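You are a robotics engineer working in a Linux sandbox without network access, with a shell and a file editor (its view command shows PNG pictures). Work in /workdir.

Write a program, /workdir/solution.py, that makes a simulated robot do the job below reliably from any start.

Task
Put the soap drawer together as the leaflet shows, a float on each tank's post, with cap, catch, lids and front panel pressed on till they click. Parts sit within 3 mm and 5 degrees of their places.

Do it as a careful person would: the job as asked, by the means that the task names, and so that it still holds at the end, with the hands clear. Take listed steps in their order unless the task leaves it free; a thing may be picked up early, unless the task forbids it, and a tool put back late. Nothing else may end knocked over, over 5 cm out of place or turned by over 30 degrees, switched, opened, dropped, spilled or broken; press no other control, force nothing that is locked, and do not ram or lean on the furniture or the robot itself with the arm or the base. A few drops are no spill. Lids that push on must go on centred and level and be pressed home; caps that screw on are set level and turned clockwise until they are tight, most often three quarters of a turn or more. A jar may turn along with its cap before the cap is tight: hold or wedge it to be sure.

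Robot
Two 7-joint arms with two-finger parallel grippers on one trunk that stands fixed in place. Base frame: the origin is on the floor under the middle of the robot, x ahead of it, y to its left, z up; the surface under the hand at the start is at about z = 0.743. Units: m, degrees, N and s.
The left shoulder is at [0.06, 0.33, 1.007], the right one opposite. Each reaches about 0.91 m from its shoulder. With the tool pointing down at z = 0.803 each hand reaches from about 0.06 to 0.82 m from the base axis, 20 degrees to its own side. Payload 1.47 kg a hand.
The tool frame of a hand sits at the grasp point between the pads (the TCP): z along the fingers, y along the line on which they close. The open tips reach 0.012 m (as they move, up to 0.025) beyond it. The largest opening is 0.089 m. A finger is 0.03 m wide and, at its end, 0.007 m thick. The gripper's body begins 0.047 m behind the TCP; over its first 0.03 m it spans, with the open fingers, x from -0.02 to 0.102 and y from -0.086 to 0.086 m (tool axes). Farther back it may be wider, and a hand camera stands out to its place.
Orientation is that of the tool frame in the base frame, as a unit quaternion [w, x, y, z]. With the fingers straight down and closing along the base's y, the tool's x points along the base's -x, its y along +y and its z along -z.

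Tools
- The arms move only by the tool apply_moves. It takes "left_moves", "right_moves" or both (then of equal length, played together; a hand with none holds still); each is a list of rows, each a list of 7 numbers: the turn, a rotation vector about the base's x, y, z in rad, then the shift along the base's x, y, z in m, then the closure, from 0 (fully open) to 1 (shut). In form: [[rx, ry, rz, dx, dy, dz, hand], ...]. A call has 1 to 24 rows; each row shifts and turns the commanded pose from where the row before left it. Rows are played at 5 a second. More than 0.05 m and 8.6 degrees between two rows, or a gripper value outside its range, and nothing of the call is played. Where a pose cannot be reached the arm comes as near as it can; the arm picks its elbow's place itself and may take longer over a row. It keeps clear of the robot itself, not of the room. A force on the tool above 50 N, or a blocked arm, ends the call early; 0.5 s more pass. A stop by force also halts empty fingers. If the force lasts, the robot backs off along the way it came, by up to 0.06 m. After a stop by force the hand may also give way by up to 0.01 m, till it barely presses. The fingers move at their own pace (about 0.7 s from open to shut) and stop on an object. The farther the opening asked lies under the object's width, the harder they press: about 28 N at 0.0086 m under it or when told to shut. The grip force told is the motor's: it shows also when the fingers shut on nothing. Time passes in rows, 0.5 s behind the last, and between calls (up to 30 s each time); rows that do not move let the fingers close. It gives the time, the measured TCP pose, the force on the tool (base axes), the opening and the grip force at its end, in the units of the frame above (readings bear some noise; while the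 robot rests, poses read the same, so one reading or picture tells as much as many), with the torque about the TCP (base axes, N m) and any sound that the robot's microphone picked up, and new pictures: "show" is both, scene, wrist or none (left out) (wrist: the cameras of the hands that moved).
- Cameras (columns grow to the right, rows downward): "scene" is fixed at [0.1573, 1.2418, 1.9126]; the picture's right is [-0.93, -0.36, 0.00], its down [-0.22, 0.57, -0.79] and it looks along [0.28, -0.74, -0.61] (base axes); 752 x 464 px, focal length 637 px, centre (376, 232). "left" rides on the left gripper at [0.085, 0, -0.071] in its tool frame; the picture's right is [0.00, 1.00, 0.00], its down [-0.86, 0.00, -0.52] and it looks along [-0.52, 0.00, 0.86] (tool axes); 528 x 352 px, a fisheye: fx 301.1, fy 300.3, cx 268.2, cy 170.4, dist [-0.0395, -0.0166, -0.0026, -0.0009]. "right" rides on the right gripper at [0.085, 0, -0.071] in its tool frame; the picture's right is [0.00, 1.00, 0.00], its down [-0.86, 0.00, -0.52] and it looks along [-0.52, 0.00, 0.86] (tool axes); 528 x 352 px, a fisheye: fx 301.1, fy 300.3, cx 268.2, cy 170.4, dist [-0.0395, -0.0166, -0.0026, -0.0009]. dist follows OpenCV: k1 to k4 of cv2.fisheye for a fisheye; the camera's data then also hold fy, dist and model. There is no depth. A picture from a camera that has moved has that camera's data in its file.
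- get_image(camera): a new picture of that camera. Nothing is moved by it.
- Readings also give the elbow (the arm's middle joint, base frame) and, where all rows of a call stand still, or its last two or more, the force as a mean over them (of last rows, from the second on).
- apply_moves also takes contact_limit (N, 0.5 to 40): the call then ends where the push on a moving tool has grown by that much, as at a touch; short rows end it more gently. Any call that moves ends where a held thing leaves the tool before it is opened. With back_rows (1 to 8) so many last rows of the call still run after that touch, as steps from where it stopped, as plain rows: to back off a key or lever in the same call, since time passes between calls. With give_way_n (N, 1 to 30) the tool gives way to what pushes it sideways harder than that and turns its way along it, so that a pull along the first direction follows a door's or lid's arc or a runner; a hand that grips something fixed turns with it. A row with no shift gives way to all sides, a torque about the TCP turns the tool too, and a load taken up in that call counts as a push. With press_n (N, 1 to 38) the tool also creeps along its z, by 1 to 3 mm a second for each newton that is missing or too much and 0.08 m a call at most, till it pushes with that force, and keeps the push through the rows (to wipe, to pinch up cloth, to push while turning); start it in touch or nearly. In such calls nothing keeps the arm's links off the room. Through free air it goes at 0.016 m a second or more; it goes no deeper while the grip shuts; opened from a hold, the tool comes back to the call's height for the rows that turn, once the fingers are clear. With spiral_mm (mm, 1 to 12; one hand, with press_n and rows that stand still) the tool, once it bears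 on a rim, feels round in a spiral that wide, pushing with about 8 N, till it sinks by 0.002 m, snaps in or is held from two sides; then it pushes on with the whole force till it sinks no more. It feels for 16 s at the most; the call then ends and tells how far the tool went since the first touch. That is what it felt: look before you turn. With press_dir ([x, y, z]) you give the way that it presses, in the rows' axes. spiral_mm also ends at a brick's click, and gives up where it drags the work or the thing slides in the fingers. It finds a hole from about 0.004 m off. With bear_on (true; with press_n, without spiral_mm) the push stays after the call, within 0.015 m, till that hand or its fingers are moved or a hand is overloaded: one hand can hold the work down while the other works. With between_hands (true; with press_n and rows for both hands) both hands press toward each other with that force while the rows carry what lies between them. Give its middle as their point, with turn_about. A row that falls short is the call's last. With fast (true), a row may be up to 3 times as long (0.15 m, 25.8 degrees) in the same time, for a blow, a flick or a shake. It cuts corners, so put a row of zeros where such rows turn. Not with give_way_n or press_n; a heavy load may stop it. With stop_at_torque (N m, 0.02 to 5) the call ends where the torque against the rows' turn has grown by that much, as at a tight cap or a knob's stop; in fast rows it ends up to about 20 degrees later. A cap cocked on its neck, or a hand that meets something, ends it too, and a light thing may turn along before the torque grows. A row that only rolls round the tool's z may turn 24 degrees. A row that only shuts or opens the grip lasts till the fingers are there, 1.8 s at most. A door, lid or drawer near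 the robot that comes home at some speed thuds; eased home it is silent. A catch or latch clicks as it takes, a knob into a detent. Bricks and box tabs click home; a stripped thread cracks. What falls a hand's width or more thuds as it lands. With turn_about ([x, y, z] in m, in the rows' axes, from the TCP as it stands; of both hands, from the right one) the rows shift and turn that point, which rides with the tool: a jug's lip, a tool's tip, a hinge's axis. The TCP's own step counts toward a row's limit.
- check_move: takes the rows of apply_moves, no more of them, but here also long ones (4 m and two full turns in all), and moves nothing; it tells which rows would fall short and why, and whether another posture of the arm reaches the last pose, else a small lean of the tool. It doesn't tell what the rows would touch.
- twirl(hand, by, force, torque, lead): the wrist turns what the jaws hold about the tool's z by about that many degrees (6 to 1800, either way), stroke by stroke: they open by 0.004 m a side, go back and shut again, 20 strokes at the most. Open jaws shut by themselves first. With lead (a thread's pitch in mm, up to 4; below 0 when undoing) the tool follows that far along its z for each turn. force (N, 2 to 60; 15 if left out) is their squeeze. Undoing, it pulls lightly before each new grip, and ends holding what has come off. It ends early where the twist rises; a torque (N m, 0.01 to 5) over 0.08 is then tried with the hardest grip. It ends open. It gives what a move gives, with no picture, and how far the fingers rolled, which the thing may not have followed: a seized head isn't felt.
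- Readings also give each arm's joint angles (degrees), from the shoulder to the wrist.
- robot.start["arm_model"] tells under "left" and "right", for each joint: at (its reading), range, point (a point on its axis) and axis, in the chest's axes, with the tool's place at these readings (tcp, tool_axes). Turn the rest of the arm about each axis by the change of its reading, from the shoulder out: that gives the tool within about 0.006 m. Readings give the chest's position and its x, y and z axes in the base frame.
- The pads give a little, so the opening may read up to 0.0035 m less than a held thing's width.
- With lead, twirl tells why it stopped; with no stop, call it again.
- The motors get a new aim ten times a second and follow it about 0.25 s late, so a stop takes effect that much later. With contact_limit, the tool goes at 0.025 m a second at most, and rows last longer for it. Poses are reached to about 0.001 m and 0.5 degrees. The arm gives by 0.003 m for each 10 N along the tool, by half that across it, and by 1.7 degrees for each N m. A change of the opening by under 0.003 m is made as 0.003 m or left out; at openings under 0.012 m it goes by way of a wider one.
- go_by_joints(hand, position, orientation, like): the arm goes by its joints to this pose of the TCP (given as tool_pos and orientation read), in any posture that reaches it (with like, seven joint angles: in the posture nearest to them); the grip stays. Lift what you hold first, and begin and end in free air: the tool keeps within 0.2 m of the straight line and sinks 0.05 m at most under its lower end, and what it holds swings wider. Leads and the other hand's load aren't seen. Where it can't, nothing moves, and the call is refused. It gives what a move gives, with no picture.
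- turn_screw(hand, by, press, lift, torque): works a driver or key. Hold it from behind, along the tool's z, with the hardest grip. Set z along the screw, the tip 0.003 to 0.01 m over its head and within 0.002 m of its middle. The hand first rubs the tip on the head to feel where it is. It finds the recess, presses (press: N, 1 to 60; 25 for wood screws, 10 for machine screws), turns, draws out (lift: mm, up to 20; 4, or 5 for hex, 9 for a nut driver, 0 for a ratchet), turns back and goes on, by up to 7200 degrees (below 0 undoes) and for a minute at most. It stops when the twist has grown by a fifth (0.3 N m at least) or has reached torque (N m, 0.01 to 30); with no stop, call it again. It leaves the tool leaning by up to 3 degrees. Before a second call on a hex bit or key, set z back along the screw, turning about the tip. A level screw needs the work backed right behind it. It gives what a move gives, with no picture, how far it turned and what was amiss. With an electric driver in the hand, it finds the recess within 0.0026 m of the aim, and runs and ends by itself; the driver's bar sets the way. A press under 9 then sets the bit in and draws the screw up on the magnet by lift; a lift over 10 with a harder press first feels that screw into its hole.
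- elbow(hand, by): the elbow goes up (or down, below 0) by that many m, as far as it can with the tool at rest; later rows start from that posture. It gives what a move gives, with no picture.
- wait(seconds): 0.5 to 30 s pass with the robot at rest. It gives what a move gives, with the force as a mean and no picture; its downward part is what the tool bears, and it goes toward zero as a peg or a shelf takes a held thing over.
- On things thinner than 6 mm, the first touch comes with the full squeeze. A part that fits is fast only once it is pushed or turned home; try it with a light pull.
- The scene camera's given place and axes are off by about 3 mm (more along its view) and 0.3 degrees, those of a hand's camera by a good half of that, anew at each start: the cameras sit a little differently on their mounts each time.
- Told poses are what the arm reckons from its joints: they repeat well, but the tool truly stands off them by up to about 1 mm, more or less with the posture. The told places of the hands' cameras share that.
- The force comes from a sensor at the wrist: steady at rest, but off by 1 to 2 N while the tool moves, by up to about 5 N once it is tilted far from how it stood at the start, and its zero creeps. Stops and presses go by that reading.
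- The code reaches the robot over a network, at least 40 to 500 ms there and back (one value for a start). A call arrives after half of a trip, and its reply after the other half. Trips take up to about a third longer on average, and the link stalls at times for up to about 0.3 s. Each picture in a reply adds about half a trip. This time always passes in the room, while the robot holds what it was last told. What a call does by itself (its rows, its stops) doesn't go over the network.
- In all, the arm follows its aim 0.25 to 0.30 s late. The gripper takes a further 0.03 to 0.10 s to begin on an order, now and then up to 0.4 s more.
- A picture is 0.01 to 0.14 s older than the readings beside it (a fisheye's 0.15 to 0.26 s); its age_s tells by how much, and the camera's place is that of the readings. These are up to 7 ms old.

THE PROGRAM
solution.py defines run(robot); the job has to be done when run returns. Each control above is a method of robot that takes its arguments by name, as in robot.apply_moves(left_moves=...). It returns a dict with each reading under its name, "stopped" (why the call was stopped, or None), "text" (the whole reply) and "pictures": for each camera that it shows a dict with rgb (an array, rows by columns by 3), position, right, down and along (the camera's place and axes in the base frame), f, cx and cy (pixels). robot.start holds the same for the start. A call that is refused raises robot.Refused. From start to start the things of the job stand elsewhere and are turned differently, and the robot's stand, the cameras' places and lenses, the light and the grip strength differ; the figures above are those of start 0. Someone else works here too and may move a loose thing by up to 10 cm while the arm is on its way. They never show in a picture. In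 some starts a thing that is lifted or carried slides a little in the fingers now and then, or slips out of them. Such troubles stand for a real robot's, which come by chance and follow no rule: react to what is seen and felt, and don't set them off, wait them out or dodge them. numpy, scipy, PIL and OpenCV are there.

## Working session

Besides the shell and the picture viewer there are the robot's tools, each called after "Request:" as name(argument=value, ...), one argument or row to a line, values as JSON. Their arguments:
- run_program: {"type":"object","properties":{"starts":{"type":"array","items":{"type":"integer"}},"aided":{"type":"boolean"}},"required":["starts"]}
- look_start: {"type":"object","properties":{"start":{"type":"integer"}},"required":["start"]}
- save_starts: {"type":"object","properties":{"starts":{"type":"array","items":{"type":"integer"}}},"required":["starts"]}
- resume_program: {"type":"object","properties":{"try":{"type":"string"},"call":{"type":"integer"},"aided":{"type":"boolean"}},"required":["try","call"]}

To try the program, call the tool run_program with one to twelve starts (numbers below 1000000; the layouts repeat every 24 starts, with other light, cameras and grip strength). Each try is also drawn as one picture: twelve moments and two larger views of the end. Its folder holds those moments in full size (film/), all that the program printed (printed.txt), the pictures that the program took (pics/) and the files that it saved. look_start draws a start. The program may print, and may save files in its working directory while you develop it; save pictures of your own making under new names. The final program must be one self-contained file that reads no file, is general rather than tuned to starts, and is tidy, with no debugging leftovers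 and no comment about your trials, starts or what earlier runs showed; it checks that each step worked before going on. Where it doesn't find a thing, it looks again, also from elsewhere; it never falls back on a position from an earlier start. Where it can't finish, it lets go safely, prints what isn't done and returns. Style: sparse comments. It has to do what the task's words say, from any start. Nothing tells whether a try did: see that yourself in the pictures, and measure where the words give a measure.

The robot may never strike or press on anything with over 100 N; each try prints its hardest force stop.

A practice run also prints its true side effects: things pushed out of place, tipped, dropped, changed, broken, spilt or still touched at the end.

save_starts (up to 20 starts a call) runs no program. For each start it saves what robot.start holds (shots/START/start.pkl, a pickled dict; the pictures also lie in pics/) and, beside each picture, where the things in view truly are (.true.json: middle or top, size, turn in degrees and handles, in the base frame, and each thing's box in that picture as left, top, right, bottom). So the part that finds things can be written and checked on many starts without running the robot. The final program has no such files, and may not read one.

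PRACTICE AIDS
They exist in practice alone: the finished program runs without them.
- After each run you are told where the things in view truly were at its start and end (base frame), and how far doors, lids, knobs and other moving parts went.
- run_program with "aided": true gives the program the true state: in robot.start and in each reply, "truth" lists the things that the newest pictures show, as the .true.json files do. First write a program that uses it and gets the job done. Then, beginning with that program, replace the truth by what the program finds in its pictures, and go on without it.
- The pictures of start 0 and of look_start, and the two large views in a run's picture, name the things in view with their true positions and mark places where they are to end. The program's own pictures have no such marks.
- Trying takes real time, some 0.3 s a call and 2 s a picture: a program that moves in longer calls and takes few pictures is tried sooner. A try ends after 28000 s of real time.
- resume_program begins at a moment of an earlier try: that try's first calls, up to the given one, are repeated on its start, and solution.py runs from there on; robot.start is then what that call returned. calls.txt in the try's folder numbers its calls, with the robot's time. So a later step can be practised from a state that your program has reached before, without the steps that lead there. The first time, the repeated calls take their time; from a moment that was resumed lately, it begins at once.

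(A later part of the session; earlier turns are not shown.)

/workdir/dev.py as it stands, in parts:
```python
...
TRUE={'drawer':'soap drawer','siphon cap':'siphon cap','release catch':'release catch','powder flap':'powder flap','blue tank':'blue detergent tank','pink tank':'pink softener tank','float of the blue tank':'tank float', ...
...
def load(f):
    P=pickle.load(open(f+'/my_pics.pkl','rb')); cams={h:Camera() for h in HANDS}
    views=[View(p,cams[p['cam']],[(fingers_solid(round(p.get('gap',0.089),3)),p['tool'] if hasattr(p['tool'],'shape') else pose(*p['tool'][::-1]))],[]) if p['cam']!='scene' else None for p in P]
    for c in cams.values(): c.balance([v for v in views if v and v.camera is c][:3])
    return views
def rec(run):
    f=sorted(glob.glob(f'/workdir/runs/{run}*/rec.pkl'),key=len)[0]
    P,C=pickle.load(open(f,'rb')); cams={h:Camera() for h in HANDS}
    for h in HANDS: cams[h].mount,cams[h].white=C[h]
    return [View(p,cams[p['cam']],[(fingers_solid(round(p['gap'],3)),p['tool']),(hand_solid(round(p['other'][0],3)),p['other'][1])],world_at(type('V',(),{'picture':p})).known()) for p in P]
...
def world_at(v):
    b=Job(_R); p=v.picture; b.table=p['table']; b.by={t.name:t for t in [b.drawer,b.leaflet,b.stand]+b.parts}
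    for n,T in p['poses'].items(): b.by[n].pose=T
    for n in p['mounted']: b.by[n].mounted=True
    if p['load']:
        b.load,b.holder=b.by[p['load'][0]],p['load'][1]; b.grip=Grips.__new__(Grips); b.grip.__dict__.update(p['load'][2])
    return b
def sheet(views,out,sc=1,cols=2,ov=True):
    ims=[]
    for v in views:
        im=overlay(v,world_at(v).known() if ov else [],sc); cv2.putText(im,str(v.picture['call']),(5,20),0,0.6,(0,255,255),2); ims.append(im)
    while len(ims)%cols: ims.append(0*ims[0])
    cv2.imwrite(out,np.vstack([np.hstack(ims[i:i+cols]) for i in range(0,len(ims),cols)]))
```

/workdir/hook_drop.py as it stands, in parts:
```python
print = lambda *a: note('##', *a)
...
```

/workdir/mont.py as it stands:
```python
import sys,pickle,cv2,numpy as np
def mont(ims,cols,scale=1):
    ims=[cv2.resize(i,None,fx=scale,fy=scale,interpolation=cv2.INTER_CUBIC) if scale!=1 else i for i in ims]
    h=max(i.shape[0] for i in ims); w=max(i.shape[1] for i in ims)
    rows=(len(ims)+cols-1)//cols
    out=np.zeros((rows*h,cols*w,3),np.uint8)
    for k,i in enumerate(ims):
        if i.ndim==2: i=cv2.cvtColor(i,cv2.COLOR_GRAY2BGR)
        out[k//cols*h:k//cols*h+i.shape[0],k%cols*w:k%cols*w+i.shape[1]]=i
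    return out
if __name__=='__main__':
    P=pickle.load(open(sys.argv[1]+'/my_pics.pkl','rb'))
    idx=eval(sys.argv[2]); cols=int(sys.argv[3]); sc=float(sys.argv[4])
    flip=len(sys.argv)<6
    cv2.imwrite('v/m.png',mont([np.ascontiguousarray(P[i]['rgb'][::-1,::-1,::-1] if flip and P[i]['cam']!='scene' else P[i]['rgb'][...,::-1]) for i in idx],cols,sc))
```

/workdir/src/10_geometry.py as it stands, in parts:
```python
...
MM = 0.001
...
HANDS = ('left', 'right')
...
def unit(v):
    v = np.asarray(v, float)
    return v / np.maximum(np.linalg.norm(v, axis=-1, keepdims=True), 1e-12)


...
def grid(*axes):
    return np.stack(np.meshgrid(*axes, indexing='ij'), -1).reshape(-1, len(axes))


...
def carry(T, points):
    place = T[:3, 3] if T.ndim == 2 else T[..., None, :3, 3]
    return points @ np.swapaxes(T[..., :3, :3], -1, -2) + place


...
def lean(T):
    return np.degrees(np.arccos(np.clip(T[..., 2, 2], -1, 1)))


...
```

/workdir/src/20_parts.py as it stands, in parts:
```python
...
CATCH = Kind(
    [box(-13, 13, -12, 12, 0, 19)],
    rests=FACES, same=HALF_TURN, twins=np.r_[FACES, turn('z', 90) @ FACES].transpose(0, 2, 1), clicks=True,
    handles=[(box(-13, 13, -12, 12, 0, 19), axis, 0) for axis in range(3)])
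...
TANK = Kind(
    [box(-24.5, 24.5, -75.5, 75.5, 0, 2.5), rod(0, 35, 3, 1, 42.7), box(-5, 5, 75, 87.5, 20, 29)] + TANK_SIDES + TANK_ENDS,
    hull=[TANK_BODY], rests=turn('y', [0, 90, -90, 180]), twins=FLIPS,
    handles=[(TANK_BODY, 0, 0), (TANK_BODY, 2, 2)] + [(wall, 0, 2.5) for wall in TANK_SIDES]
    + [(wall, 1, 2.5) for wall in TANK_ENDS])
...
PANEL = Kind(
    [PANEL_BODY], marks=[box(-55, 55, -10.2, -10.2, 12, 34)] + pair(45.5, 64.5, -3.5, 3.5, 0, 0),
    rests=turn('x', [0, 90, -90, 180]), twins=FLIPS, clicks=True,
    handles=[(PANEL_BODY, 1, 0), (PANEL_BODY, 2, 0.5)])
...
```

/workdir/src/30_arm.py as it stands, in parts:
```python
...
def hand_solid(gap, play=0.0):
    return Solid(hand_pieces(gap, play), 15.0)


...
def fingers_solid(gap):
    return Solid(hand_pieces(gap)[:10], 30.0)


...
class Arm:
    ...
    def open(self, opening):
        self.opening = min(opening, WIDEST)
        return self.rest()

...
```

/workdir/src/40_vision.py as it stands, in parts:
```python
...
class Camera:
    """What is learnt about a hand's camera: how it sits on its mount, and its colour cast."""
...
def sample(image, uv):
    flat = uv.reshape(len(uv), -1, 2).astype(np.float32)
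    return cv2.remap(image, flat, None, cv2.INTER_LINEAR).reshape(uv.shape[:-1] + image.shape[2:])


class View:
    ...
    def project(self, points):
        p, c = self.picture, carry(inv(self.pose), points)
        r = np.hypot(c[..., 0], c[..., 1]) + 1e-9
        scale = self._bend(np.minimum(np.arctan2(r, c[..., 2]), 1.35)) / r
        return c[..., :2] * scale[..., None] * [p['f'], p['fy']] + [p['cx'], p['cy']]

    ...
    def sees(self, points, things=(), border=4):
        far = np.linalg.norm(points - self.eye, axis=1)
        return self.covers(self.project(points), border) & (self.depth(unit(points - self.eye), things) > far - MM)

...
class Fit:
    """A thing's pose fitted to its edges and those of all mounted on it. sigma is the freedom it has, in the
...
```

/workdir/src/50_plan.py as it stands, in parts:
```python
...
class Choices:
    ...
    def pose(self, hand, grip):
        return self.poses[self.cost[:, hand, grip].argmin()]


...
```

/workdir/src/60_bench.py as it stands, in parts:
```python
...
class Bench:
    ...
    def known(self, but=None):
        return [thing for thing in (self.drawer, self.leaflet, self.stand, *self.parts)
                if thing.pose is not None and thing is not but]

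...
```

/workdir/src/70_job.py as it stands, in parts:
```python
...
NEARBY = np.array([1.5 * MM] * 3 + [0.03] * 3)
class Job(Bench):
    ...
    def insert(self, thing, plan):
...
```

```bash
cd /workdir && cat src/70_job.py hook.py hook_drop.py
```

```text
# ---------------------------------------------------------------- the job

FINGER_PLAY = np.array([1.6, 1.6, 3, 5, 9]) * MM
PECKS = np.array([(0, 0), (1.1, 0), (-1.1, 0), (0, 0.8), (0, -0.8), (2.2, 0), (-2.2, 0),
                  (1, 0.8), (-1, -0.8), (1, -0.8), (-1, 0.8)]) * MM
IN_BAY = np.array([0.5 * MM, 0.5 * MM, 0.2 * MM, 0.002, 0.002, 0.005])
NEARBY = np.array([1.5 * MM] * 3 + [0.03] * 3)


class Job(Bench):
    shunned = ()

    def backed(self, tool):
        """The pose behind a grasp from which the open hand sees it and is clear of all things."""
        poses = tool @ pose(p=-np.arange(0.07, 0.16, 0.01)[:, None] * UP)
        return poses[np.argmax(np.r_[self.relief().lift(poses[:-1], hand_points(WIDEST), 8 * MM) < 0, True])]

    def go_behind(self, hand, thing, tool):
        """Go behind a pose at a thing and look; returns that pose, corrected by where the thing is seen."""
        self.park(OTHER[hand])
        views, before = [self.look_from(hand, self.backed(tool))], thing.pose
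        fit = Fit(thing, before, views, self.known(), NEARBY if thing.sigma is ANYHOW else thing.sigma, FAR[1:])
        distance, angle = apart(fit.pose @ shift(*thing.kind.centre), before @ shift(*thing.kind.centre))
        note('behind', thing.name, fit.match, fit.seen, distance / MM, angle)
        if fit.match < 0.4 + 50 * min(distance, 6 * MM):
            thing.pose = None
            self.find_missing(views)
            thing.sure = False
            raise Retry(f'the {thing.name} is not where it was')
        thing.pose = fit.pose
        if distance > 4 * MM or angle > 8:
            raise Retry(f'the {thing.name} has shifted')
        return fit.pose @ inv(before) @ tool

    def close_on(self, hand, thing, tool, grip, opening):
        """From behind the grasp, go round the thing and shut; returns the grip as it came out."""
        arm, behind = self.arms[hand], self.arms[hand].pose
        arm.open(opening)
        arm.follow([tool @ shift(0, 0, -0.05)])
        arm.trim(tool @ shift(0, 0, -0.05), 1)
        low = carry(tool, hand_points(grip.width))[:, 2].min() - self.table
        aim = moved(tool, -(low + 0.3 * MM) * UP) if low < 1.5 * MM else tool
        reply = arm.follow([aim], 0.005, contact_limit=7)
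        if not reply['stopped']:
            arm.trim(aim, 1)
        elif (inv(tool) @ arm.pose)[2, 3] < -3 * MM:
            note('met', (inv(tool) @ arm.pose)[:3, 3] / MM)
            arm.follow([tool @ shift(0, 0, -0.05), behind])
            raise Retry(f'the fingers met something at the {thing.name}')
        arm.open(0)
        note('gap', arm.gap / MM, grip.width / MM, arm.read('force'))
        if not -4 * MM < arm.gap - grip.width < 3 * MM or arm.gap < 0.8 * MM:
            arm.open(max(opening, arm.gap + 4 * MM))
            arm.follow([tool @ shift(0, 0, -0.05), behind])
            raise Retry(f'the fingers missed the {thing.name}')
        off, grip = inv(tool) @ arm.pose, copy.copy(grip)
        grip.tools = grip.tools @ nudge(np.r_[off[:3, 3], rotvec(off)] * [1, 0, 1, 0, 1, grip.round])
        return grip

    def pick(self, thing, plan):
        arm, grip = self.arms[plan.hand], plan.grip
        tool = self.go_behind(arm.hand, thing, thing.pose @ plan.stance @ grip.tools)
        play = 22 * MM if lean(plan.stance) % 179 > 2 else FINGER_PLAY[self.relief(thing).room(tool[None], grip.width)[0]]
        self.shunned += (tool,)
        self.grip = self.close_on(arm.hand, thing, tool, grip, grip.width + 2 * play)
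        self.shunned = self.shunned[:-1]
        self.load, self.holder = thing, arm.hand
        if thing.kind is CATCH and grip.width > 23 * MM and abs(arm.gap - grip.width) > 1.2 * MM:
            # Only its width tells the catch's long side from its short one.
            self.grip.tools, self.grip.width = turn('z', 90) @ self.grip.tools, 50 * MM - grip.width
            self.grip.contact = carry(turn('z', 90), grip.contact)
        self.check(arm.step(15 * MM * UP, step=0.008))
        if self.grip.width != grip.width:
            raise Retry(f'the {thing.name} lay the other way round')

    def let_go(self):
        """Open the fingers a little and draw them back."""
        arm, thing = self.arms[self.holder], self.load
        self.load = self.holder = None
        arm.open(arm.gap + 2 * FINGER_PLAY[self.relief(thing).room(arm.pose[None], self.grip.width)[0]])
        arm.follow([arm.pose @ shift(0, 0, -back) for back in (0.005, 0.015, 0.035)] + [self.backed(arm.pose)])
        arm.open(WIDEST)

    def measure_load(self, views):
        """Fit how the load sits between the pads; tells whether it was found, and whether that is beyond doubt."""
        thing, grip, tool = self.load, self.grip, self.arms[self.holder].pose
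        frame, others = pose(tool[:3, :3], carry(thing.pose, grip.contact)), self.known(thing)
        snug = np.array([0.6 * MM, 0.4 * MM, 0.6 * MM, 0.008, 0.02, 0.04 if grip.round else 0.008])
        slid = np.array([8 * MM, 0.4 * MM, 8 * MM, 0.01, 0.3, 0.3 if grip.round else 0.01])
        score = Shadow(thing, views, thing.centre, others)
        poses = frame @ nudge(RANDOM.normal(size=(1500, 6)) * slid * RANDOM.uniform(0, 1, (1500, 1))) @ inv(frame) @ thing.pose
        fit = Fit(thing, thing.pose, views, others, snug, NEAR, frame)
        loose = max((Fit(thing, T, views, others, slid, FAR, frame) for T in (thing.pose, poses[score(poses).argmax()])),
                    key=lambda fit: fit.merit)
        has_slid = loose.merit > fit.merit + 4 + 0.04 * fit.seen
        note('load', len(views), fit.match, round(fit.merit), loose.match, round(loose.merit), fit.seen, loose.spread[[0, 2]] / MM, 'SLID' * int(has_slid), *[np.r_[(inv(frame) @ f.pose @ inv(thing.pose) @ frame)[:3, 3] / MM, np.degrees(rotvec(inv(frame) @ f.pose @ inv(thing.pose) @ frame))] for f in (fit, loose)])
        if has_slid or len(views) > 1 and loose.spread[[0, 2]].max() < 0.5 * MM and loose.match > fit.match - 0.01:
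            fit = loose
        if fit.match > 0.5:
            thing.pose = fit.pose
            grip.tools, grip.contact = inv(fit.pose) @ tool, carry(inv(fit.pose), frame[:3, 3])
        return fit.match > 0.5, fit.match > 0.6 and not has_slid and loose.spread[[0, 2]].max() < 1.5 * MM

    def pass_over(self, thing, plan):
        giver, taker = self.arms[plan.hand], self.arms[OTHER[plan.hand]]
        self.travel(giver.hand, plan.air @ self.grip.tools)
        views = [self.photo(giver.hand)]
        self.measure_load(views)
        taker.opening = WIDEST
        for back in (0.15, 0.08):
            self.travel(taker.hand, thing.pose @ plan.turn @ plan.last_grip.tools @ shift(0, 0, -back))
        try:
            if not self.measure_load(views + [self.photo(taker.hand)])[0]:
                raise Retry(f'the {thing.name} does not sit in the hand as it should')
            tool = thing.pose @ plan.turn @ plan.last_grip.tools
            grip = self.close_on(taker.hand, thing, tool, plan.last_grip, plan.last_grip.width + 14 * MM)
            giver.open(self.grip.width + 12 * MM)
            self.holder, self.grip = taker.hand, grip
        finally:
            free = giver if self.holder == taker.hand else taker
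            free.follow([free.pose @ shift(0, 0, -back) for back in (0.01, 0.03, 0.15)])
            self.park(free.hand)

    def set_down(self, T):
        """Lower the load onto the table in this pose."""
        arm, thing = self.arms[self.holder], self.load
        self.travel(arm.hand, moved(T @ self.grip.tools, 0.05 * UP))
        found = self.measure_load([self.photo(arm.hand)])[0]
        self.check(arm.follow([moved(T @ self.grip.tools, 0.045 * UP)]))
        self.check(arm.step(-0.05 * UP, step=0.004, contact_limit=4))
        self.let_go()
        thing.sigma = ON_TABLE
        thing.sure = found and apart(thing.pose, T)[0] < 4 * MM and lean(T) < 3

    def put_aside(self):
        thing = self.load
        self.park(OTHER[self.holder])
        spots = self.relief(thing).free_spots(thing.kind.radius, self.drawer)
        poses = np.array([thing.kind.grounded(shift(*spot) @ spun @ moved(thing.pose, -thing.centre), self.table)
                          for spot in spots for spun in ROUND[::3]])
        self.set_down(poses[strain(self.holder, poses @ self.grip.tools).argmin()])
        thing.sure = False

    def line_up(self, thing, place, doubt):
        """Hover over the seat and measure both the load and what it goes on; in doubt the other hand looks too."""
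        hand = self.holder
        hover = moved(thing.base.pose @ place @ self.grip.tools, (self.table + HEADROOM - thing.seat[2, 3]) * UP)
        self.travel(hand, hover)
        views = [self.photo(hand)]
        drawer_found = self.track_drawer(views)
        found, clear = self.measure_load(views)
        both = self.look_at_load() if doubt or not (clear and drawer_found) else []
        if both:
            if self.track_drawer(both[:1]) or drawer_found:
                drawer_found = bool(self.register(both[1]))
            else:
                drawer_found = self.track_drawer(both)
            found = self.measure_load(both)[0] or clear
            self.park(OTHER[hand])
            self.travel(hand, hover)
            if apart(both[0].pose, views[0].pose)[1] > 5:
                views = [self.photo(hand)]
                self.track_drawer(views)
            views.append(both[1])
        if thing.base is not self.drawer:
            fit = Fit(thing.base, thing.base.pose, views, self.known(), IN_BAY)
            note('tank', fit.match, fit.seen, (fit.pose - thing.base.pose)[:3, 3] / MM)
            self.put(thing.base, fit.pose)
        note('TRUTH', thing)
        return found and drawer_found

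    def enter(self, thing, place, short):
        """Lower the load till it is short of its seat by that much, feeling for the way in; tells whether it went in."""
        arm, clicks = self.arms[self.holder], self.link.clicks

        def sink():
            self.check(arm.step((short - thing.height - 1.5 * MM) * UP, step=0.003, contact_limit=4))
            note('sink', thing.off_seat(thing.pose)[0] / MM, arm.read('force'))
            return thing.height < max(0.6 * thing.way_in, short + MM) or self.link.clicks > clicks

        for peck in PECKS if thing.kind is FLAP else PECKS[:1]:
            mouth = moved(thing.base.pose @ shift(*peck, 0) @ place @ self.grip.tools, (thing.way_in + 6 * MM) * UP)
            self.check(arm.follow([moved(mouth, max(arm.pose[2, 3] - mouth[2, 3], 0) * UP), mouth], 0.02))
            arm.trim(mouth)
            self.check(self.link.reading)
            if sink():
                return True
        if thing.kind is FLAP:
            return False
        self.check(arm.rest(4, press_n=9, press_dir=[0, 0, -1], spiral_mm=3))
        note('spiral', thing.off_seat(thing.pose)[0] / MM, arm.read('force'))
        self.check(arm.rest(3, press_n=1, press_dir=[0, 0, -1]))
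        return self.link.clicks > clicks or sink()

    def press(self, arm, forces):
        """Push down ever harder till it clicks, yielding sideways so that the drawer stays put."""
        way = unit(0.25 * unit((SHOULDER[arm.hand] - arm.pose[:3, 3]) * [1, 1, 0]) - UP)
        zero, clicks, rows, yielded = arm.read('force'), self.link.clicks, np.zeros((6, 6)), np.zeros(3)
        for force in forces:
            yielded += rows[0, 3:]
            self.check(arm.play(rows, press_n=force, press_dir=way.tolist()))
            note('press', force, arm.read('force'), self.load.off_seat(self.load.pose)[0] / MM if self.load else '')
            rows[0, 3:] = np.clip((arm.read('force') - zero) * [1, 1, 0], -8, 8) * 0.12 * MM
            if self.link.clicks > clicks:
                break
        rows[0, 3:] = -yielded
        self.check(arm.play(rows, press_n=1, press_dir=way.tolist()))
        note('ease', arm.read('force'))

    def insert(self, thing, plan):
        arm, clicks = self.arms[self.holder], self.link.clicks
        short = thing.off_seat(plan.goal)[0][2]
        place = inv(thing.base.pose) @ moved(plan.goal, -short * UP)
        for doubt in (thing.kind is FLAP, True, True):
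            if self.line_up(thing, place, doubt) and self.enter(thing, place, short):
                break
            self.check(arm.step(8 * MM * UP, step=0.004))
        else:
            self.put_aside()
            raise Retry(f'the {thing.name} did not go in')
        if thing.kind.clicks and self.link.clicks == clicks:
            self.press(arm, (13, 22, 30, 38))
        thing.clicked = self.link.clicks > clicks
        self.let_go()
        self.confirm(thing, arm.hand)

    def lay_tips_on(self, thing, way=0 * UP):
        cost, hand, tool = touch_choice(thing, self.known(thing), self.table, way)
        if cost == np.inf:
            raise Retry(f'the fingers cannot get at the {thing.name}')
        arm, tool = self.arms[hand], self.go_behind(hand, thing, tool)
        arm.open(0)
        arm.follow([moved(tool, 0.05 * UP)])
        arm.trim(moved(tool, 0.05 * UP), 1)
        arm.follow([moved(tool, -0.005 * UP)], 0.004, contact_limit=4)
        note('tips', cost, (arm.pose - tool)[:3, 3] / MM)
        return arm

    def withdraw(self, arm):
        arm.follow([moved(arm.pose, height * UP) for height in (0.005, 0.02, 0.08)])
        arm.open(WIDEST)

    def push_home(self, thing):
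        """Press a part that has stopped short of its seat with the finger tips."""
        arm, clicks = self.lay_tips_on(thing), self.link.clicks
        self.press(arm, (13, 22, 30, 38) if thing.kind.clicks else (6,))
        thing.clicked |= self.link.clicks > clicks
        thing.pushes += 1
        self.withdraw(arm)
        self.confirm(thing, arm.hand)

    def drag_free(self, thing):
        """Slide a thing that no grip fits into the open, with the finger tips on top of it."""
        way = way_out(thing, self.known(thing), self.relief(thing))
        note('drag', way / MM)
        arm = self.lay_tips_on(thing, way)
        arm.step(way, step=0.004, press_n=4, press_dir=[0, 0, -1])
        self.withdraw(arm)
        thing.pose, thing.sure = moved(thing.pose, way), False

    def confirm(self, thing, hand):
        """Look whether a part sits in its place; if not, find where it is."""
        def seated(fit):
            way, angle = thing.off_seat(fit.pose)
            note('confirm', fit.match, fit.seen, way / MM, angle)
            return np.linalg.norm(way) < 2.5 * MM and (lean(inv(thing.seat) @ fit.pose) % 176 if len(thing.kind.same) > 2 else angle) < 4

        thing.pose, thing.sigma, thing.sure = thing.seat, ANYHOW, True
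        views = [self.photo(hand)]
        self.track_drawer(views)
        thing.pose = thing.seat
        for more in (True, True, False):
            fit = Fit(thing, thing.seat, views, self.known(), NEARBY * 0.5)
            if seated(fit) and fit.match > 0.65 and fit.seen > 15:
                break
            if more:
                views += map(self.register, self.look_at(thing, views, steep=70 if thing.kind is FLOAT else 55))
        else:
            likely = thing.clicked or fit.match > 0.4 and seated(fit)
            fit = find_part(thing, views, self.known(thing), self.table)
            if not (seated(fit) if fit else likely):
                thing.pose, thing.clicked = None, False
                if fit:
                    self.adopt(thing, fit, views)
                raise Retry(f'the {thing.name} is not in its place')
        note('TRUTH', thing)
        if thing.kind.clicks and not thing.clicked and thing.pushes < 2:
            raise Retry(f'the {thing.name} has not clicked')
        thing.mounted = True

    def advance(self, thing):
        """Take the thing one leg of its way."""
        if not self.load:
            if thing.pose is None:
                self.search(thing)
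            if not thing.sure:
                self.inspect(thing)
            way, angle = thing.off_seat(thing.pose)
            if np.hypot(*way[:2]) < 2.5 * MM and angle < 9 and way[2] < 0.8 * thing.way_in and thing.pushes < 2:
                return self.push_home(thing)
        plan = Plan(thing, self.relief(thing), self.drawer, self.load and (self.holder, self.grip), self.shunned)
        if plan.cost == np.inf:
            return self.put_aside() if self.load else self.drag_free(thing)
        note('PLAN', thing.name, plan.cost, plan.hand, 'seat' if plan.seats else 'table', 'air' * (plan.air is not None), 'tilts', round(180 - lean(thing.pose @ plan.stance @ plan.grip.tools)), plan.goal is not None and round(180 - lean(plan.goal @ plan.last_grip.tools)), 'w', plan.grip.width / MM)
        if not self.load:
            self.pick(thing, plan)
        if plan.air is not None:
            self.pass_over(thing, plan)
        if plan.seats:
            self.insert(thing, plan)
        elif plan.goal is not None:
            self.set_down(plan.goal)

    def persist(self, step, finished, tries):
        for _ in range(tries):
            try:
                step()
            except (Retry, self.link.robot.Refused) as trouble:
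                print(f'Trying again: {trouble}.')
            if finished():
                return True
        return False

    def assemble(self):
        if self.persist(self.first_look, lambda: self.drawer.sure, 3):
            for thing in self.parts:
                self.shunned = ()
                if not self.persist(lambda: self.advance(thing), lambda: thing.mounted, 14):
                    break
        if self.load:
            self.persist(self.put_aside, lambda: not self.load, 3)
        for hand in HANDS:
            self.persist(lambda: self.park(hand), lambda: True, 1)
        for thing in self.parts:
            if not thing.mounted:
                print(f'Not done: the {thing.name} is not fitted.')
            elif thing.kind.clicks and not thing.clicked:
                print(f'Not sure: the {thing.name} sits in its place, but no click was heard.')


def run(robot):
    Job(robot).assemble()


import pickle, traceback, time
LOG, PICS, JOB = [], [], []
TRUE={'drawer':'soap drawer','siphon cap':'siphon cap','release catch':'release catch','powder flap':'powder flap','blue tank':'blue detergent tank','pink tank':'pink softener tank','float of the blue tank':'tank float','float of the pink tank':'tank float','blue lid':'blue tank lid','pink lid':'pink tank lid','front panel':'drawer front panel'}
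def _true(t):
    cand = [u for u in (PICS and PICS[-1]['truth'] or []) if u['name'] == TRUE[t.name]]
    return min(cand, key=lambda u: np.linalg.norm(t.centre - u['centre'])) if cand and t.pose is not None else None
def _f(a):
    if isinstance(a, Thing):
        u, d = _true(a), _true(JOB[0].drawer)
        if not u or not d: return '-'
        e = [(carry(t.pose, t.kind.solid.centre) - v['centre']) / MM for t, v in ((a, u), (JOB[0].drawer, d))]
        return f"rel {_f(e[0] - e[1])} drawer {_f(e[1])} yaw {wrap(u['yaw'] - d['yaw']):.0f} tilt {u['tilt']}"
    if isinstance(a, (float, np.floating)): return f'{a:.2f}'
    if isinstance(a, np.ndarray): return '[' + ' '.join(f'{v:.1f}' for v in a.ravel()).replace('-0.0', '0').replace(' 0.0', ' 0') + ']'
    return str(a).replace('\n', '|')
def note(*a): LOG.append(f'{JOB[0].link.count:3d} ' + ' '.join(map(_f, a)))
_print = print
def print(*a): _print(*a); note('##', *a)
_call, _photo, _run, _init = Link.call, Bench.photo, run, Bench.__init__
Link.count = 0
TRACE = []
def call(self, name, **k):
    try: r = _call(self, name, **k)
    except Exception as e: note('REFUSED', name, e); raise
    self.count += 1
    TRACE.append((self.count, name, k, r['text']))
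    stop = (r['stopped'] or '').split('): ')[-1]
    if stop and 'as much as was asked' not in stop or r.get('heard'): note('   >', stop[:60], r.get('heard') or '')
    return r
def photo(self, hand):
    v = _photo(self, hand)
    PICS.append(dict(v.picture, cam=hand, call=self.link.count, tool=self.arms[hand].pose, gap=self.arms[hand].gap, other=(self.arms[OTHER[hand]].gap, self.arms[OTHER[hand]].pose), truth=self.link.reading.get('truth'),
                     poses={t.name: t.pose for t in self.known()}, table=self.table, load=self.load and (self.load.name, self.holder, {k: v for k, v in self.grip.__dict__.items() if k != 'kind'}), mounted=[t.name for t in self.parts if t.mounted]))
    note('photo', len(PICS) - 1, hand, 'j', self.arms[hand].read('joint angles').round().astype(int).tolist())
    return v
def init(self, robot): JOB.append(self); _init(self, robot)
Link.call, Bench.photo, Bench.__init__ = call, photo, init
def run(robot):
    t0 = time.process_time()
    try: _run(robot)
    except Exception: _print(traceback.format_exc()[-900:]); note('CRASH', traceback.format_exc()[-300:])
    note('cpu', time.process_time() - t0, 't', JOB[0].link.reading['t'])
    open('log.txt', 'w').write('\n'.join(LOG) + '\n')
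    pickle.dump((PICS, {h: (c.mount, c.white) for h, c in JOB[0].cameras.items()}), open('rec.pkl', 'wb'))
    pickle.dump(TRACE, open('trace.pkl', 'wb'))

print = lambda *a: note('##', *a)
_line_up, _persist, DROPPED = Job.line_up, Job.persist, set()
def line_up(self, thing, place, doubt):
    rng = self.__dict__.setdefault('rng', np.random.default_rng(int(self.link.robot.start['pictures']['left']['rgb'].sum())))
    if thing.name not in DROPPED and thing.kind in DROP_KINDS:
        DROPPED.add(thing.name); arm = self.arms[self.holder]
        hover = moved(thing.base.pose @ place @ self.grip.tools, (self.table + HEADROOM + 0.004 - thing.seat[2, 3]) * UP)
        way = unit((hover - arm.pose)[:3, 3] * [1, 1, 0])
        begin = about(hover[:3, 3], turn('z', rng.uniform(-12, 12))) @ hover
        self.travel(arm.hand, moved(begin, -way * (0.07 + rng.uniform(0, 0.09))))
        self.link.call('apply_moves', **{arm.hand + '_moves': [[0, 0, 0, *map(float, way * 0.036), c] for c in (1, 1, 1, 0)]})
        self.load = self.holder = thing.pose = None
        arm.open(WIDEST)
        raise Retry(f'DROP {thing.name}')
    return _line_up(self, thing, place, doubt)
def persist(self, step, finished, tries):
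    try: done = _persist(self, step, finished, min(tries, 10))
    except Exception: note('CRASH', traceback.format_exc()[-500:]); done = False
    if not done: note('## FAILED')
    if not done and self.load: _persist(self, self.put_aside, lambda: not self.load, 2)
    return True
Job.line_up, Job.persist = line_up, persist
DROP_KINDS = (CAP, CATCH, FLAP, TANK, FLOAT, LID, PANEL)
```

```bash
cd /workdir && cat dev.py t_one.py lg.sh tr.py chk.py t_drop.py ed.py build.sh
```

```text
import glob,pickle,sys,time
for _f in sorted(glob.glob('/workdir/src/[0-9]*.py')): exec(compile(open(_f).read(),_f,'exec'))
from mont import mont
def note(*a): pass
TRUE={'drawer':'soap drawer','siphon cap':'siphon cap','release catch':'release catch','powder flap':'powder flap','blue tank':'blue detergent tank','pink tank':'pink softener tank','float of the blue tank':'tank float','float of the pink tank':'tank float','blue lid':'blue tank lid','pink lid':'pink tank lid','front panel':'drawer front panel','leaflet':'leaflet'}
def err(t,truths,T=None):
    T=t.pose if T is None else T
    c=carry(T,t.kind.solid.centre); cand=[u for u in truths if u['name']==TRUE[t.name]]
    if not cand: return ''
    u=min(cand,key=lambda u:np.linalg.norm(c-u['centre'])); per=360/len(t.kind.same)
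    return f"{((c-u['centre'])*1000).round(1)} {((heading(T)-u['yaw']+per/2)%per-per/2)*(per>20):.1f} tilt {lean(T):.0f}/{u['tilt']}"
def overlay(v,things,sc=1,crop=False):
    im=cv2.resize(np.ascontiguousarray(v.picture['rgb'][...,::-1]),None,fx=sc,fy=sc,interpolation=cv2.INTER_CUBIC)
    for t in things:
        if t.pose is None: continue
        P=carry(t.pose,t.kind.solid.outline(carry(inv(t.pose),v.eye))[0]); P=P[v.sees(P,[o for o in things if o is not t and o.pose is not None])]
        uv=np.round((v.project(P)+0.5)*sc-0.5).astype(int); im[uv[:,1],uv[:,0]]=(0,0,255) if t.colour not in('pink','orange') else (0,255,0)
    return im
COL={'pink':(180,100,255),'blue':(255,80,0),'teal':(180,180,0),'green':(0,220,0),'yellow':(0,255,255),'orange':(0,110,255),'white':(200,200,200)}
def masks(v):
    im=v.mask('lit')[...,None]*np.array([30,30,30.])
    for k,c in COL.items(): im=im+v.mask(k)[...,None]*np.array(c)
    return im.clip(0,255).astype(np.uint8)
def load(f):
    P=pickle.load(open(f+'/my_pics.pkl','rb')); cams={h:Camera() for h in HANDS}
    views=[View(p,cams[p['cam']],[(fingers_solid(round(p.get('gap',0.089),3)),p['tool'] if hasattr(p['tool'],'shape') else pose(*p['tool'][::-1]))],[]) if p['cam']!='scene' else None for p in P]
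    for c in cams.values(): c.balance([v for v in views if v and v.camera is c][:3])
    return views
def rec(run):
    f=sorted(glob.glob(f'/workdir/runs/{run}*/rec.pkl'),key=len)[0]
    P,C=pickle.load(open(f,'rb')); cams={h:Camera() for h in HANDS}
    for h in HANDS: cams[h].mount,cams[h].white=C[h]
    return [View(p,cams[p['cam']],[(fingers_solid(round(p['gap'],3)),p['tool']),(hand_solid(round(p['other'][0],3)),p['other'][1])],world_at(type('V',(),{'picture':p})).known()) for p in P]
class _R: start={}
def world_at(v):
    b=Job(_R); p=v.picture; b.table=p['table']; b.by={t.name:t for t in [b.drawer,b.leaflet,b.stand]+b.parts}
    for n,T in p['poses'].items(): b.by[n].pose=T
    for n in p['mounted']: b.by[n].mounted=True
    if p['load']:
        b.load,b.holder=b.by[p['load'][0]],p['load'][1]; b.grip=Grips.__new__(Grips); b.grip.__dict__.update(p['load'][2])
    return b
def sheet(views,out,sc=1,cols=2,ov=True):
    ims=[]
    for v in views:
        im=overlay(v,world_at(v).known() if ov else [],sc); cv2.putText(im,str(v.picture['call']),(5,20),0,0.6,(0,255,255),2); ims.append(im)
    while len(ims)%cols: ims.append(0*ims[0])
    cv2.imwrite(out,np.vstack([np.hstack(ims[i:i+cols]) for i in range(0,len(ims),cols)]))
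from dev import *
run,name,calls=sys.argv[1],sys.argv[2],eval(sys.argv[3])
V=[v for v in rec(run) if v.picture['call'] in calls]; b=world_at(V[0]); t=b.by[name]; t.pose=None
tr=[u for v in V for u in v.picture['truth']]
for anyhow,h in ((False,np.arange(8,40,3)),(True,np.arange(8,100,3))):
    for s in seeds(t,V,b.known(),b.table+h*MM):
        print('seed',anyhow,s.round(3))
        for f in fits_at(t,V,s,b.known(),b.table,anyhow): print('  ',round(f.match,2),f.seen,round(f.merit),overlaps(t,f.pose,b.known()),err(t,tr,f.pose))
cv2.imwrite('v/a.png',np.hstack([np.vstack([overlay(v,[]),masks(v)]) for v in V[:3]]))
#!/bin/bash
grep -v photo runs/$1/log.txt | awk -v a=$2 -v b=$3 '$1>=a && $1<=b' | grep -E "${4:-.}" | sed 's/## Trying again: the/##/' | cut -c1-${5:-125}
from dev import *
run,name,a,b=sys.argv[1],sys.argv[2],int(sys.argv[3]),int(sys.argv[4])
P,_=pickle.load(open(glob.glob(f'runs/{run}/rec.pkl')[0],'rb')); last=None
for p in P:
    if a<=p['call']<=b:
        s=[(np.round(u['centre'],3).tolist(),u['yaw'],u['tilt']) for u in p['truth'] if name in u['name']]
        if s and s!=last: print(p['call'],s); last=s
from dev import *
import re
for d in sorted(glob.glob(f'runs/{sys.argv[1]}_start*')):
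    P,_=pickle.load(open(d+'/rec.pkl','rb')); out=[]
    places={}
    for name,kind,colour,base,place,way in STEPS: places[name]=np.multiply(place,MM)+places.get(base,0)
    for name,kind,*_ in STEPS:
        res='-'
        for p in P[::-1]:
            tr=p['truth'] or []; dr=[u for u in tr if u['name']=='soap drawer']; c=[u for u in tr if u['name']==TRUE[name]]
            if not dr or not c: continue
            D=shift(*dr[0]['centre'])@turn('z',heading(p['poses']['drawer']))@shift(*-DRAWER.solid.centre)
            e=min(((carry(inv(D),np.array(u['centre']))-places[name]-kind.solid.centre)*1000 for u in c),key=np.linalg.norm); u=min(c,key=lambda u:np.linalg.norm(carry(inv(D),np.array(u['centre']))-places[name]))
            if kind is FLOAT and np.linalg.norm(e)>100: continue
            res=f"{np.hypot(*e[:2]):.1f},{e[2]:+.1f},{u['tilt']}"; break
        out.append(res)
    log=open(d+'/log.txt').read()
    print(d[9:],' '.join(out),'snaps',log.count('snap'),re.findall('cpu [0-9]+',log))
from t_plan1 import *
rng=np.random.default_rng(int(sys.argv[3])); name=sys.argv[1]
for _ in range(int(sys.argv[2])):
    n=int(rng.integers(24)); t,named,table,others=upto(n,name); k=t.kind; c0=t.centre
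    while True:
        f=rng.uniform()**2; c=c0*(1-f)+f*t.seat[:3,3]+rng.normal(size=3)*0.05; j=int(rng.integers(k is FLAP,len(k.rests)))
        t.pose=shift(c[0],c[1],table)@turn('z',rng.uniform(0,360))@k.rests[j]
        if min(o.kind.hull.distance(carry(inv(o.pose)@t.pose,k.solid.points)).min() for o in others)>0 and min(k.hull.distance(carry(inv(t.pose)@o.pose,o.kind.solid.points)).min() for o in others)>0: break
    t0=time.time(); print(n,c[:2].round(2),j,chain(t,others,table,named['drawer']),round(time.time()-t0),flush=True)
def ed(f,*pairs):
    s=open(f).read()
    for a,b in zip(pairs[::2],pairs[1::2]):
        assert s.count(a)==1,(s.count(a),a)
        s=s.replace(a,b)
    open(f,'w').write(s)
#!/bin/bash
cd /workdir; cat src/[0-9]*.py hook.py > solution.py; python3 -c "import solution"; date
```

```bash
cd /workdir && ./lg.sh 012_start27 360 470 'PLAN|##|confirm|behind|load|sink|spiral' 150; echo; ./lg.sh 012_start28 380 480 'PLAN|##|confirm|behind|sink|spiral' 150; grep photo runs/012_start27/log.txt | awk '$1>=360 && $1<=470' | cut -c1-22 | tr '\n' ';'; echo; grep photo runs/012_start28/log.txt | awk '$1>=380 && $1<=480' | cut -c1-22 | tr '\n' ';'
```

```text
366 ## Trying again: DROP pink tank.
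391 PLAN pink tank 5.61 right seat air tilts 8 0 w 58.00
394 behind pink tank 0.96 100 0.29 0.29
403 load 1 0.82 19 0.96 32 55 [7.9 0.9] SLID [-0.1 0.2 0.5 0 0.3 0.4] [-1.6 0.8 2.5 0 1.0 0.3]
406 load 2 0.89 28 0.91 33 183 [0.2 0.2]  [0.5 -0.1 -0.9 0.6 0.6 -0.4] [0.8 -0.2 -1.3 0.7 0.3 -0.3]
417 load 1 0.97 21 0.97 16 118 [0.1 0.2]  [-0.1 0.4 0.5 -0.2 -0.5 -0.4] [-0.1 0.4 0.7 -0.3 -0.5 -0.4]
422 sink [0.4 0.3 35.8] [-0.3 0.3 1.4]
423 spiral [-0.8 2.9 -1.5] [-1.6 0.8 2.7]
425 sink [-0.7 3.1 -0.7] [-0.5 0.6 1.5]
429 confirm 0.91 117 [1.1 -0.3 0.7] 0.18
429 PLAN float of the blue tank 1.56 left seat  tilts 0 0 w 28.00
431 behind float of the blue tank 0.96 68 0.70 0.00
440 ## Trying again: DROP float of the blue tank.
462 PLAN float of the blue tank 7.94 left table  tilts 34 15 w 28.00
464 behind float of the blue tank 0.93 27 0.73 0.11

381 confirm 0.89 107 [0.4 0.2 0] 0.47
381 PLAN pink tank 0.20 right seat  tilts 0 0 w 49.00
385 behind pink tank 0.98 129 0.56 0.02
395 ## Trying again: DROP pink tank.
406 PLAN pink tank 5.62 right seat air tilts 15 7 w 58.00
408 behind pink tank 0.88 167 0.58 0.08
435 sink [-0.3 0.1 -1.0] [-0.7 0.5 -0.5]
439 confirm 0.93 106 [1.0 -0.2 0.5] 0.84
439 PLAN float of the blue tank 1.56 left seat  tilts 0 0 w 28.00
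441 behind float of the blue tank 0.95 68 1.12 0.00
449 ## float of the blue tank slipped out of the fingers.
462 PLAN float of the blue tank 10.86 left table air tilts 7 False w 28.00
466 behind float of the blue tank 0.87 67 1.23 0.34
369 photo 79 left j [-;371 photo 80 right j [;373 photo 81 left j [2;377 photo 82 right j [;381 photo 83 left j [1;384 photo 84 right j [;387 photo 85 right j [;391 photo 86 left j [1;394 photo 87 right j [;403 photo 88 right j [;406 photo 89 left j [-;417 photo 90 left j [2;429 photo 91 left j [2;431 photo 92 left j [0;443 photo 93 left j [-;446 photo 94 right j [;448 photo 95 left j [2;452 photo 96 right j [;456 photo 97 left j [8;459 photo 98 right j [;462 photo 99 left j [-;464 photo 100 left j [;
381 photo 87 left j [4;385 photo 88 right j [;398 photo 89 left j [-;400 photo 90 right j [;402 photo 91 left j [2;406 photo 92 right j [;408 photo 93 right j [;417 photo 94 right j [;420 photo 95 left j [-;431 photo 96 left j [4;439 photo 97 left j [4;441 photo 98 left j [4;453 photo 99 left j [-;456 photo 100 right j ;458 photo 101 left j [;462 photo 102 right j ;466 photo 103 left j [;475 photo 104 left j [;478 photo 105 right j ;
```

```bash
cd /workdir && cat > t_twin.py <<'E'
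from dev import *
import re
# merit of the believed twin against its rivals at the look before a pick and at the confirming look
for d in sorted(glob.glob(f'runs/{sys.argv[1]}')):
    V=rec(d[5:]+'/../'+d[5:]); by={v.picture['call']:v for v in V}; name=None; out=[]
    for l in open(d+'/log.txt'):
        m=re.match(r' *(\d+) (behind|confirm) ([a-z ]*)',l)
        if not m: continue
        c=int(m[1]); name=m[3].strip() or name
        if c not in by: continue
        v=by[c]; b=world_at(v); t=b.by[name]
        if t.kind not in (TANK,PANEL) or t.pose is None: continue
        T=Fit(t,t.pose,[v],b.known(),NEARBY).pose
        ms=[Fit(t,T@tw,[v],b.known(),NEARBY).merit for tw in t.kind.twins]
        out.append(f"{m[2][0]}{name[0]}{c}:{ms[0]-max(ms[1:]):.0f}")
    print(d[9:],' '.join(out),flush=True)
E
(python3 t_twin.py '011_start*' > /tmp/a.txt &  python3 t_twin.py '012_start2[78]' > /tmp/b.txt; wait); cat /tmp/a.txt /tmp/b.txt
```

```text
start1 bb141:16 cb159:19 bp162:15 cp183:19 bf303:21 bf327:36 bf340:36 cf381:0
start12 bb125:-30 bb131:16 cb164:16 cb167:-5 cb170:3 bp172:23 cp194:13 bf284:0 cf311:0
start13 bb104:18 cb121:12 bp124:15 cp142:20 bf262:-0 cf283:-0
start15 bb157:22 cb175:16 bp177:18 bp187:-63 bp197:22 cp220:18 bf312:0 cf338:0
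start18 bb133:18 bb135:16 cb155:22 bp158:21 cp181:23 bf271:0 cf297:-0
start19 bb114:23 cb132:22 bp135:24 cp157:21 bf267:0 cf290:-0
start21 bb252:25 cb270:20 bp272:23 cp294:23 bf386:0 cf413:-0
start22 bb107:25 cb128:-16 bp131:23 cp149:27 bf254:0 cf277:-0
start23 bb145:10 cb168:14 bp170:19 cp189:29 bf283:-0 bf315:0 cf339:0
start6 bb118:22 cb139:18 bp142:19 cp164:18 bf254:-0 cf283:0
start8 bb145:20 cb163:23 bp166:23 cp191:19 bf285:-0 cf308:0
start9 bb110:26 bb134:22 cb152:16 bp155:31 cp173:35 bf287:34 bf297:-36 bf307:-13 bf321:0 cf357:-0
start27 bb279:30 bb332:25 cb353:-13 bp356:16 bp394:0 cp429:8 bf1785:14 bf1808:-0 bf1822:0 cf1861:-0
start28 bb316:25 bb348:-0 cb381:24 bp385:35 bp408:-8 cp439:12 bf1661:-0 bf1686:0 cf1724:-0
```

```bash
cd /workdir && cat > /tmp/s.py <<'E'
import sys; sys.path.insert(0,'/workdir')
from dev import *
vs=[]
for r,cs in (('012_start27',(353,429)),('012_start28',(439,)),('011_start22',(128,)),('011_start15',(187,)),('011_start9',(297,))):
    vs+=[v for v in rec(r+'/../'+r) if v.picture['call'] in cs]
sheet(vs,'v/a.png',1,3,False)
for v in vs: print(v.picture['call'],[(u['name'][:6],u['yaw'],u['tilt']) for u in v.picture['truth'] if 'detergent' in u['name'] or 'softener' in u['name'] or 'panel' in u['name']])
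E
python3 /tmp/s.py
```

```text
353 [('blue d', -97.0, 0), ('pink s', -99.0, 0), ('drawer', -101.0, 0)]
429 [('blue d', -97.0, 0), ('pink s', 83.0, 180), ('drawer', -101.0, 0)]
439 [('blue d', -92.0, 0), ('pink s', 89.0, 180), ('drawer', -80.0, 0)]
128 [('blue d', -63.0, 0), ('pink s', -90.0, 0), ('drawer', -102.0, 0)]
187 [('blue d', -90.0, 0), ('pink s', -92.0, 0), ('drawer', -112.0, 0)]
297 [('blue d', 168.0, 0), ('pink s', 167.0, 0), ('drawer', -85.0, 90)]
```

View /workdir/v/a.png

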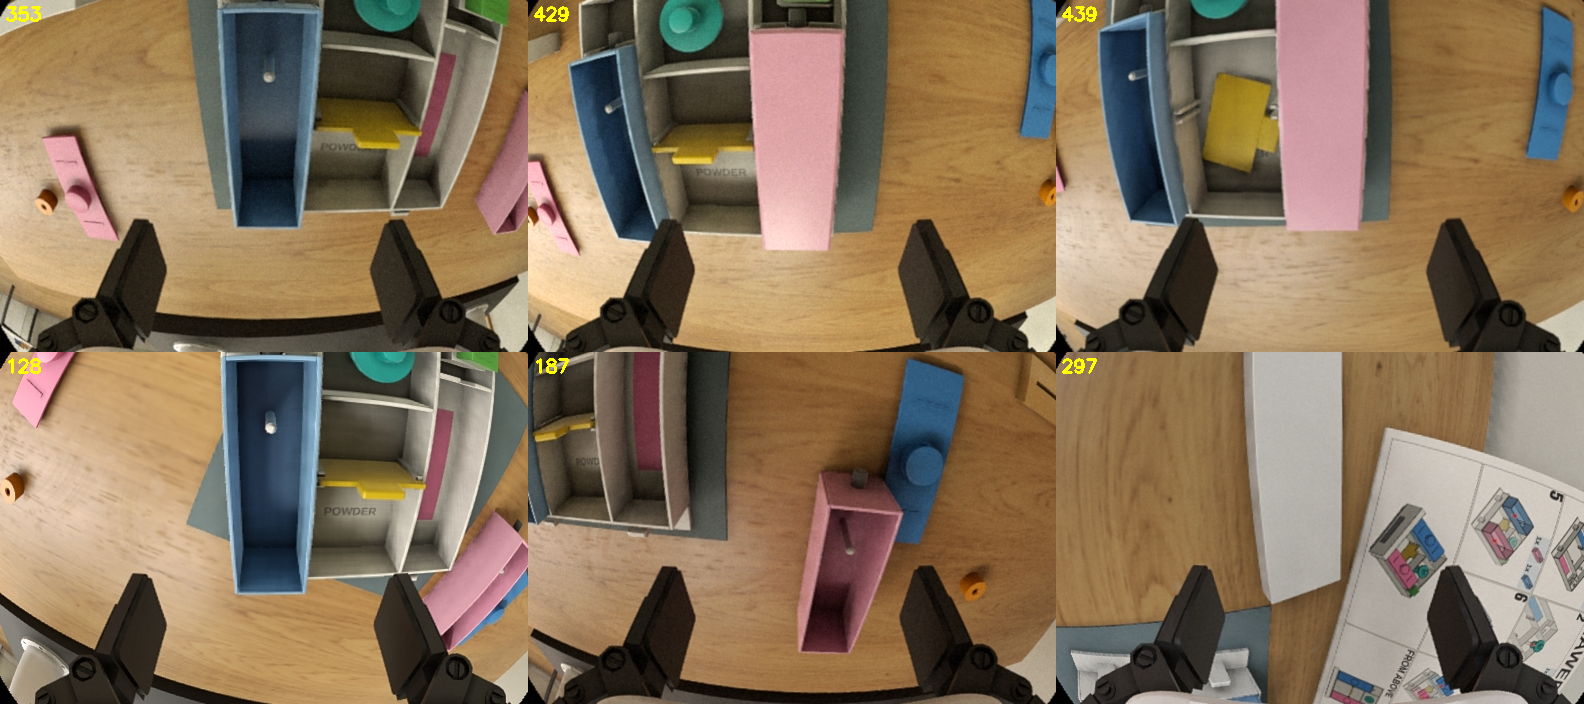

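```bash
cd /workdir && cat > t_shade.py <<'E'
from dev import *
import collections
TELL={TANK:[((0,0,1),grid([-14,0,14],[-62,-31,0,31,62],[58]),grid([-23.4,-14,14,23.4],[-62,-31,0,31,62],[58]))],
 PANEL:[((0,-1,0),grid([-40,0,40],[-10.2],[23]),grid([-40,0,40],[-10.2],[50])),((0,0,-1),grid([-55,55],[0],[0]),grid([-80,-30,30,80],[0],[0]))],
 CATCH:[((0,0,-1),np.zeros((1,3)),grid([-8,8],[-7.5,7.5],[0]))]}
S=collections.defaultdict(list)
for d in sorted(glob.glob(f'runs/{sys.argv[1]}')):
    P,C=pickle.load(open(d+'/rec.pkl','rb')); cams={h:Camera() for h in HANDS}
    for h in HANDS: cams[h].mount,cams[h].white=C[h]
    for p in P[10:150]:
        b=world_at(type('V',(),{'picture':p})); v=View(p,cams[p['cam']],[(fingers_solid(round(p['gap'],3)),p['tool']),(hand_solid(round(p['other'][0],3)),p['other'][1])],[])
        for t in b.parts:
            if t.kind not in TELL or t.pose is None: continue
            u=[u for u in p['truth'] if u['name']==TRUE[t.name]]
            if not u or np.linalg.norm(carry(t.pose,t.kind.solid.centre)-u[0]['centre'])>0.003 or abs(lean(t.pose)-u[0]['tilt'])>5: continue
            for j,(n,*gs) in enumerate(TELL[t.kind]):
                for k,tw in enumerate(t.kind.twins):
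                    same=(tw[:3,:3]@n)@n>0.5
                    if same and k: continue
                    T=t.pose@tw; pts=[carry(T,g*MM) for g in gs]; f=unit(v.eye-pts[0].mean(0))@(T[:3,:3]@n)
                    if f<0.25: continue
                    seen=[v.sees(q,b.known(t)) for q in pts]
                    if min(s.mean() for s in seen)<0.5: continue
                    dk,lt=(sample(v.image,v.project(q[s])).mean(1) for q,s in zip(pts,seen))
                    S[(t.name[-5:],j,bool(same),'up' if lean(t.pose)<5 else 'lie')].append(((np.percentile(dk,15)+1)/(np.percentile(lt,80)+1),d[5:],p['call'],round(f,2)))
for k in sorted(S):
    r=np.array([x[0] for x in S[k]]); print(k,len(r),np.percentile(r,[1,5,25,50,75,95,99]).round(2))
pickle.dump(dict(S),open('/tmp/S.pkl','wb'))
E
python3 t_shade.py '01[012]_start*'
```

```text
(' tank', 0, False, 'lie') 2 [0.47 0.47 0.47 0.47 0.47 0.47 0.47]
(' tank', 0, True, 'lie') 31 [0.14 0.15 0.23 0.31 0.45 0.58 0.68]
(' tank', 0, True, 'up') 1516 [0.12 0.15 0.23 0.31 0.44 0.63 0.77]
('catch', 0, False, 'lie') 112 [0.57 0.67 0.87 0.94 0.98 1.03 1.11]
('catch', 0, False, 'up') 4281 [0.35 0.48 0.75 0.9  0.96 1.02 1.37]
('catch', 0, True, 'lie') 9 [0.04 0.05 0.14 0.25 0.35 0.43 0.46]
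('panel', 0, False, 'lie') 78 [0.74 0.88 0.95 0.98 1.   1.03 1.06]
('panel', 0, False, 'up') 17 [0.83 0.83 0.94 0.97 0.99 1.16 1.16]
('panel', 0, True, 'lie') 3 [0.51 0.51 0.53 0.56 0.57 0.58 0.59]
('panel', 0, True, 'up') 281 [0.42 0.44 0.48 0.49 0.51 0.55 0.57]
('panel', 1, False, 'lie') 40 [0.78 0.8  0.91 0.95 0.98 1.02 1.02]
('panel', 1, False, 'up') 1046 [0.71 0.87 0.96 0.97 0.99 1.   1.01]
('panel', 1, True, 'lie') 5 [0.45 0.45 0.47 0.49 0.54 0.67 0.7 ]
```

```bash
cd /workdir && cat > /tmp/s.py <<'E'
import sys; sys.path.insert(0,'/workdir')
from dev import *
S=pickle.load(open('/tmp/S.pkl','rb'))
L=[x for x in S[('catch',0,False,'up')] if x[0]<0.6]
print(len(L),len([x for x in L if x[2]<80]))
rng=np.random.default_rng(0)
pick=[L[i] for i in rng.permutation(len(L))[:6]]+[x for x in L if x[2]<80][:6]
ims=[]
for x in pick:
    v=[v for v in rec(x[1]+'/../'+x[1]) if v.picture['call']==x[2]][0]; t=world_at(v).by['release catch']
    u=v.project(t.centre); print(x,t.mounted)
    ims.append(cv2.resize(cv2.getRectSubPix(np.ascontiguousarray(v.picture['rgb'][...,::-1]),(70,70),tuple(map(float,u))),None,fx=3,fy=3,interpolation=cv2.INTER_CUBIC))
while len(ims)%6: ims.append(0*ims[0])
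cv2.imwrite('v/a.png',np.vstack([np.hstack(ims[i:i+6]) for i in range(0,len(ims),6)]))
E
python3 /tmp/s.py
```

```text
600 115
(np.float32(0.563801), '012_start39', 594, np.float64(0.64)) True
(np.float32(0.5820176), '011_start19', 211, np.float64(0.7)) True
(np.float32(0.53877604), '012_start28', 408, np.float64(0.71)) True
(np.float32(0.37493974), '010_start7', 50, np.float64(0.41)) False
(np.float32(0.53844815), '011_start15', 77, np.float64(0.25)) False
(np.float32(0.5093758), '010_start23', 171, np.float64(0.78)) True
(np.float32(0.37421677), '010_start0', 35, np.float64(0.56)) False
(np.float32(0.38041297), '010_start0', 35, np.float64(0.56)) False
(np.float32(0.35719597), '010_start0', 70, np.float64(0.45)) False
(np.float32(0.3809915), '010_start0', 70, np.float64(0.45)) False
(np.float32(0.52814317), '010_start0', 72, np.float64(0.5)) False
(np.float32(0.47162512), '010_start0', 72, np.float64(0.5)) False
```

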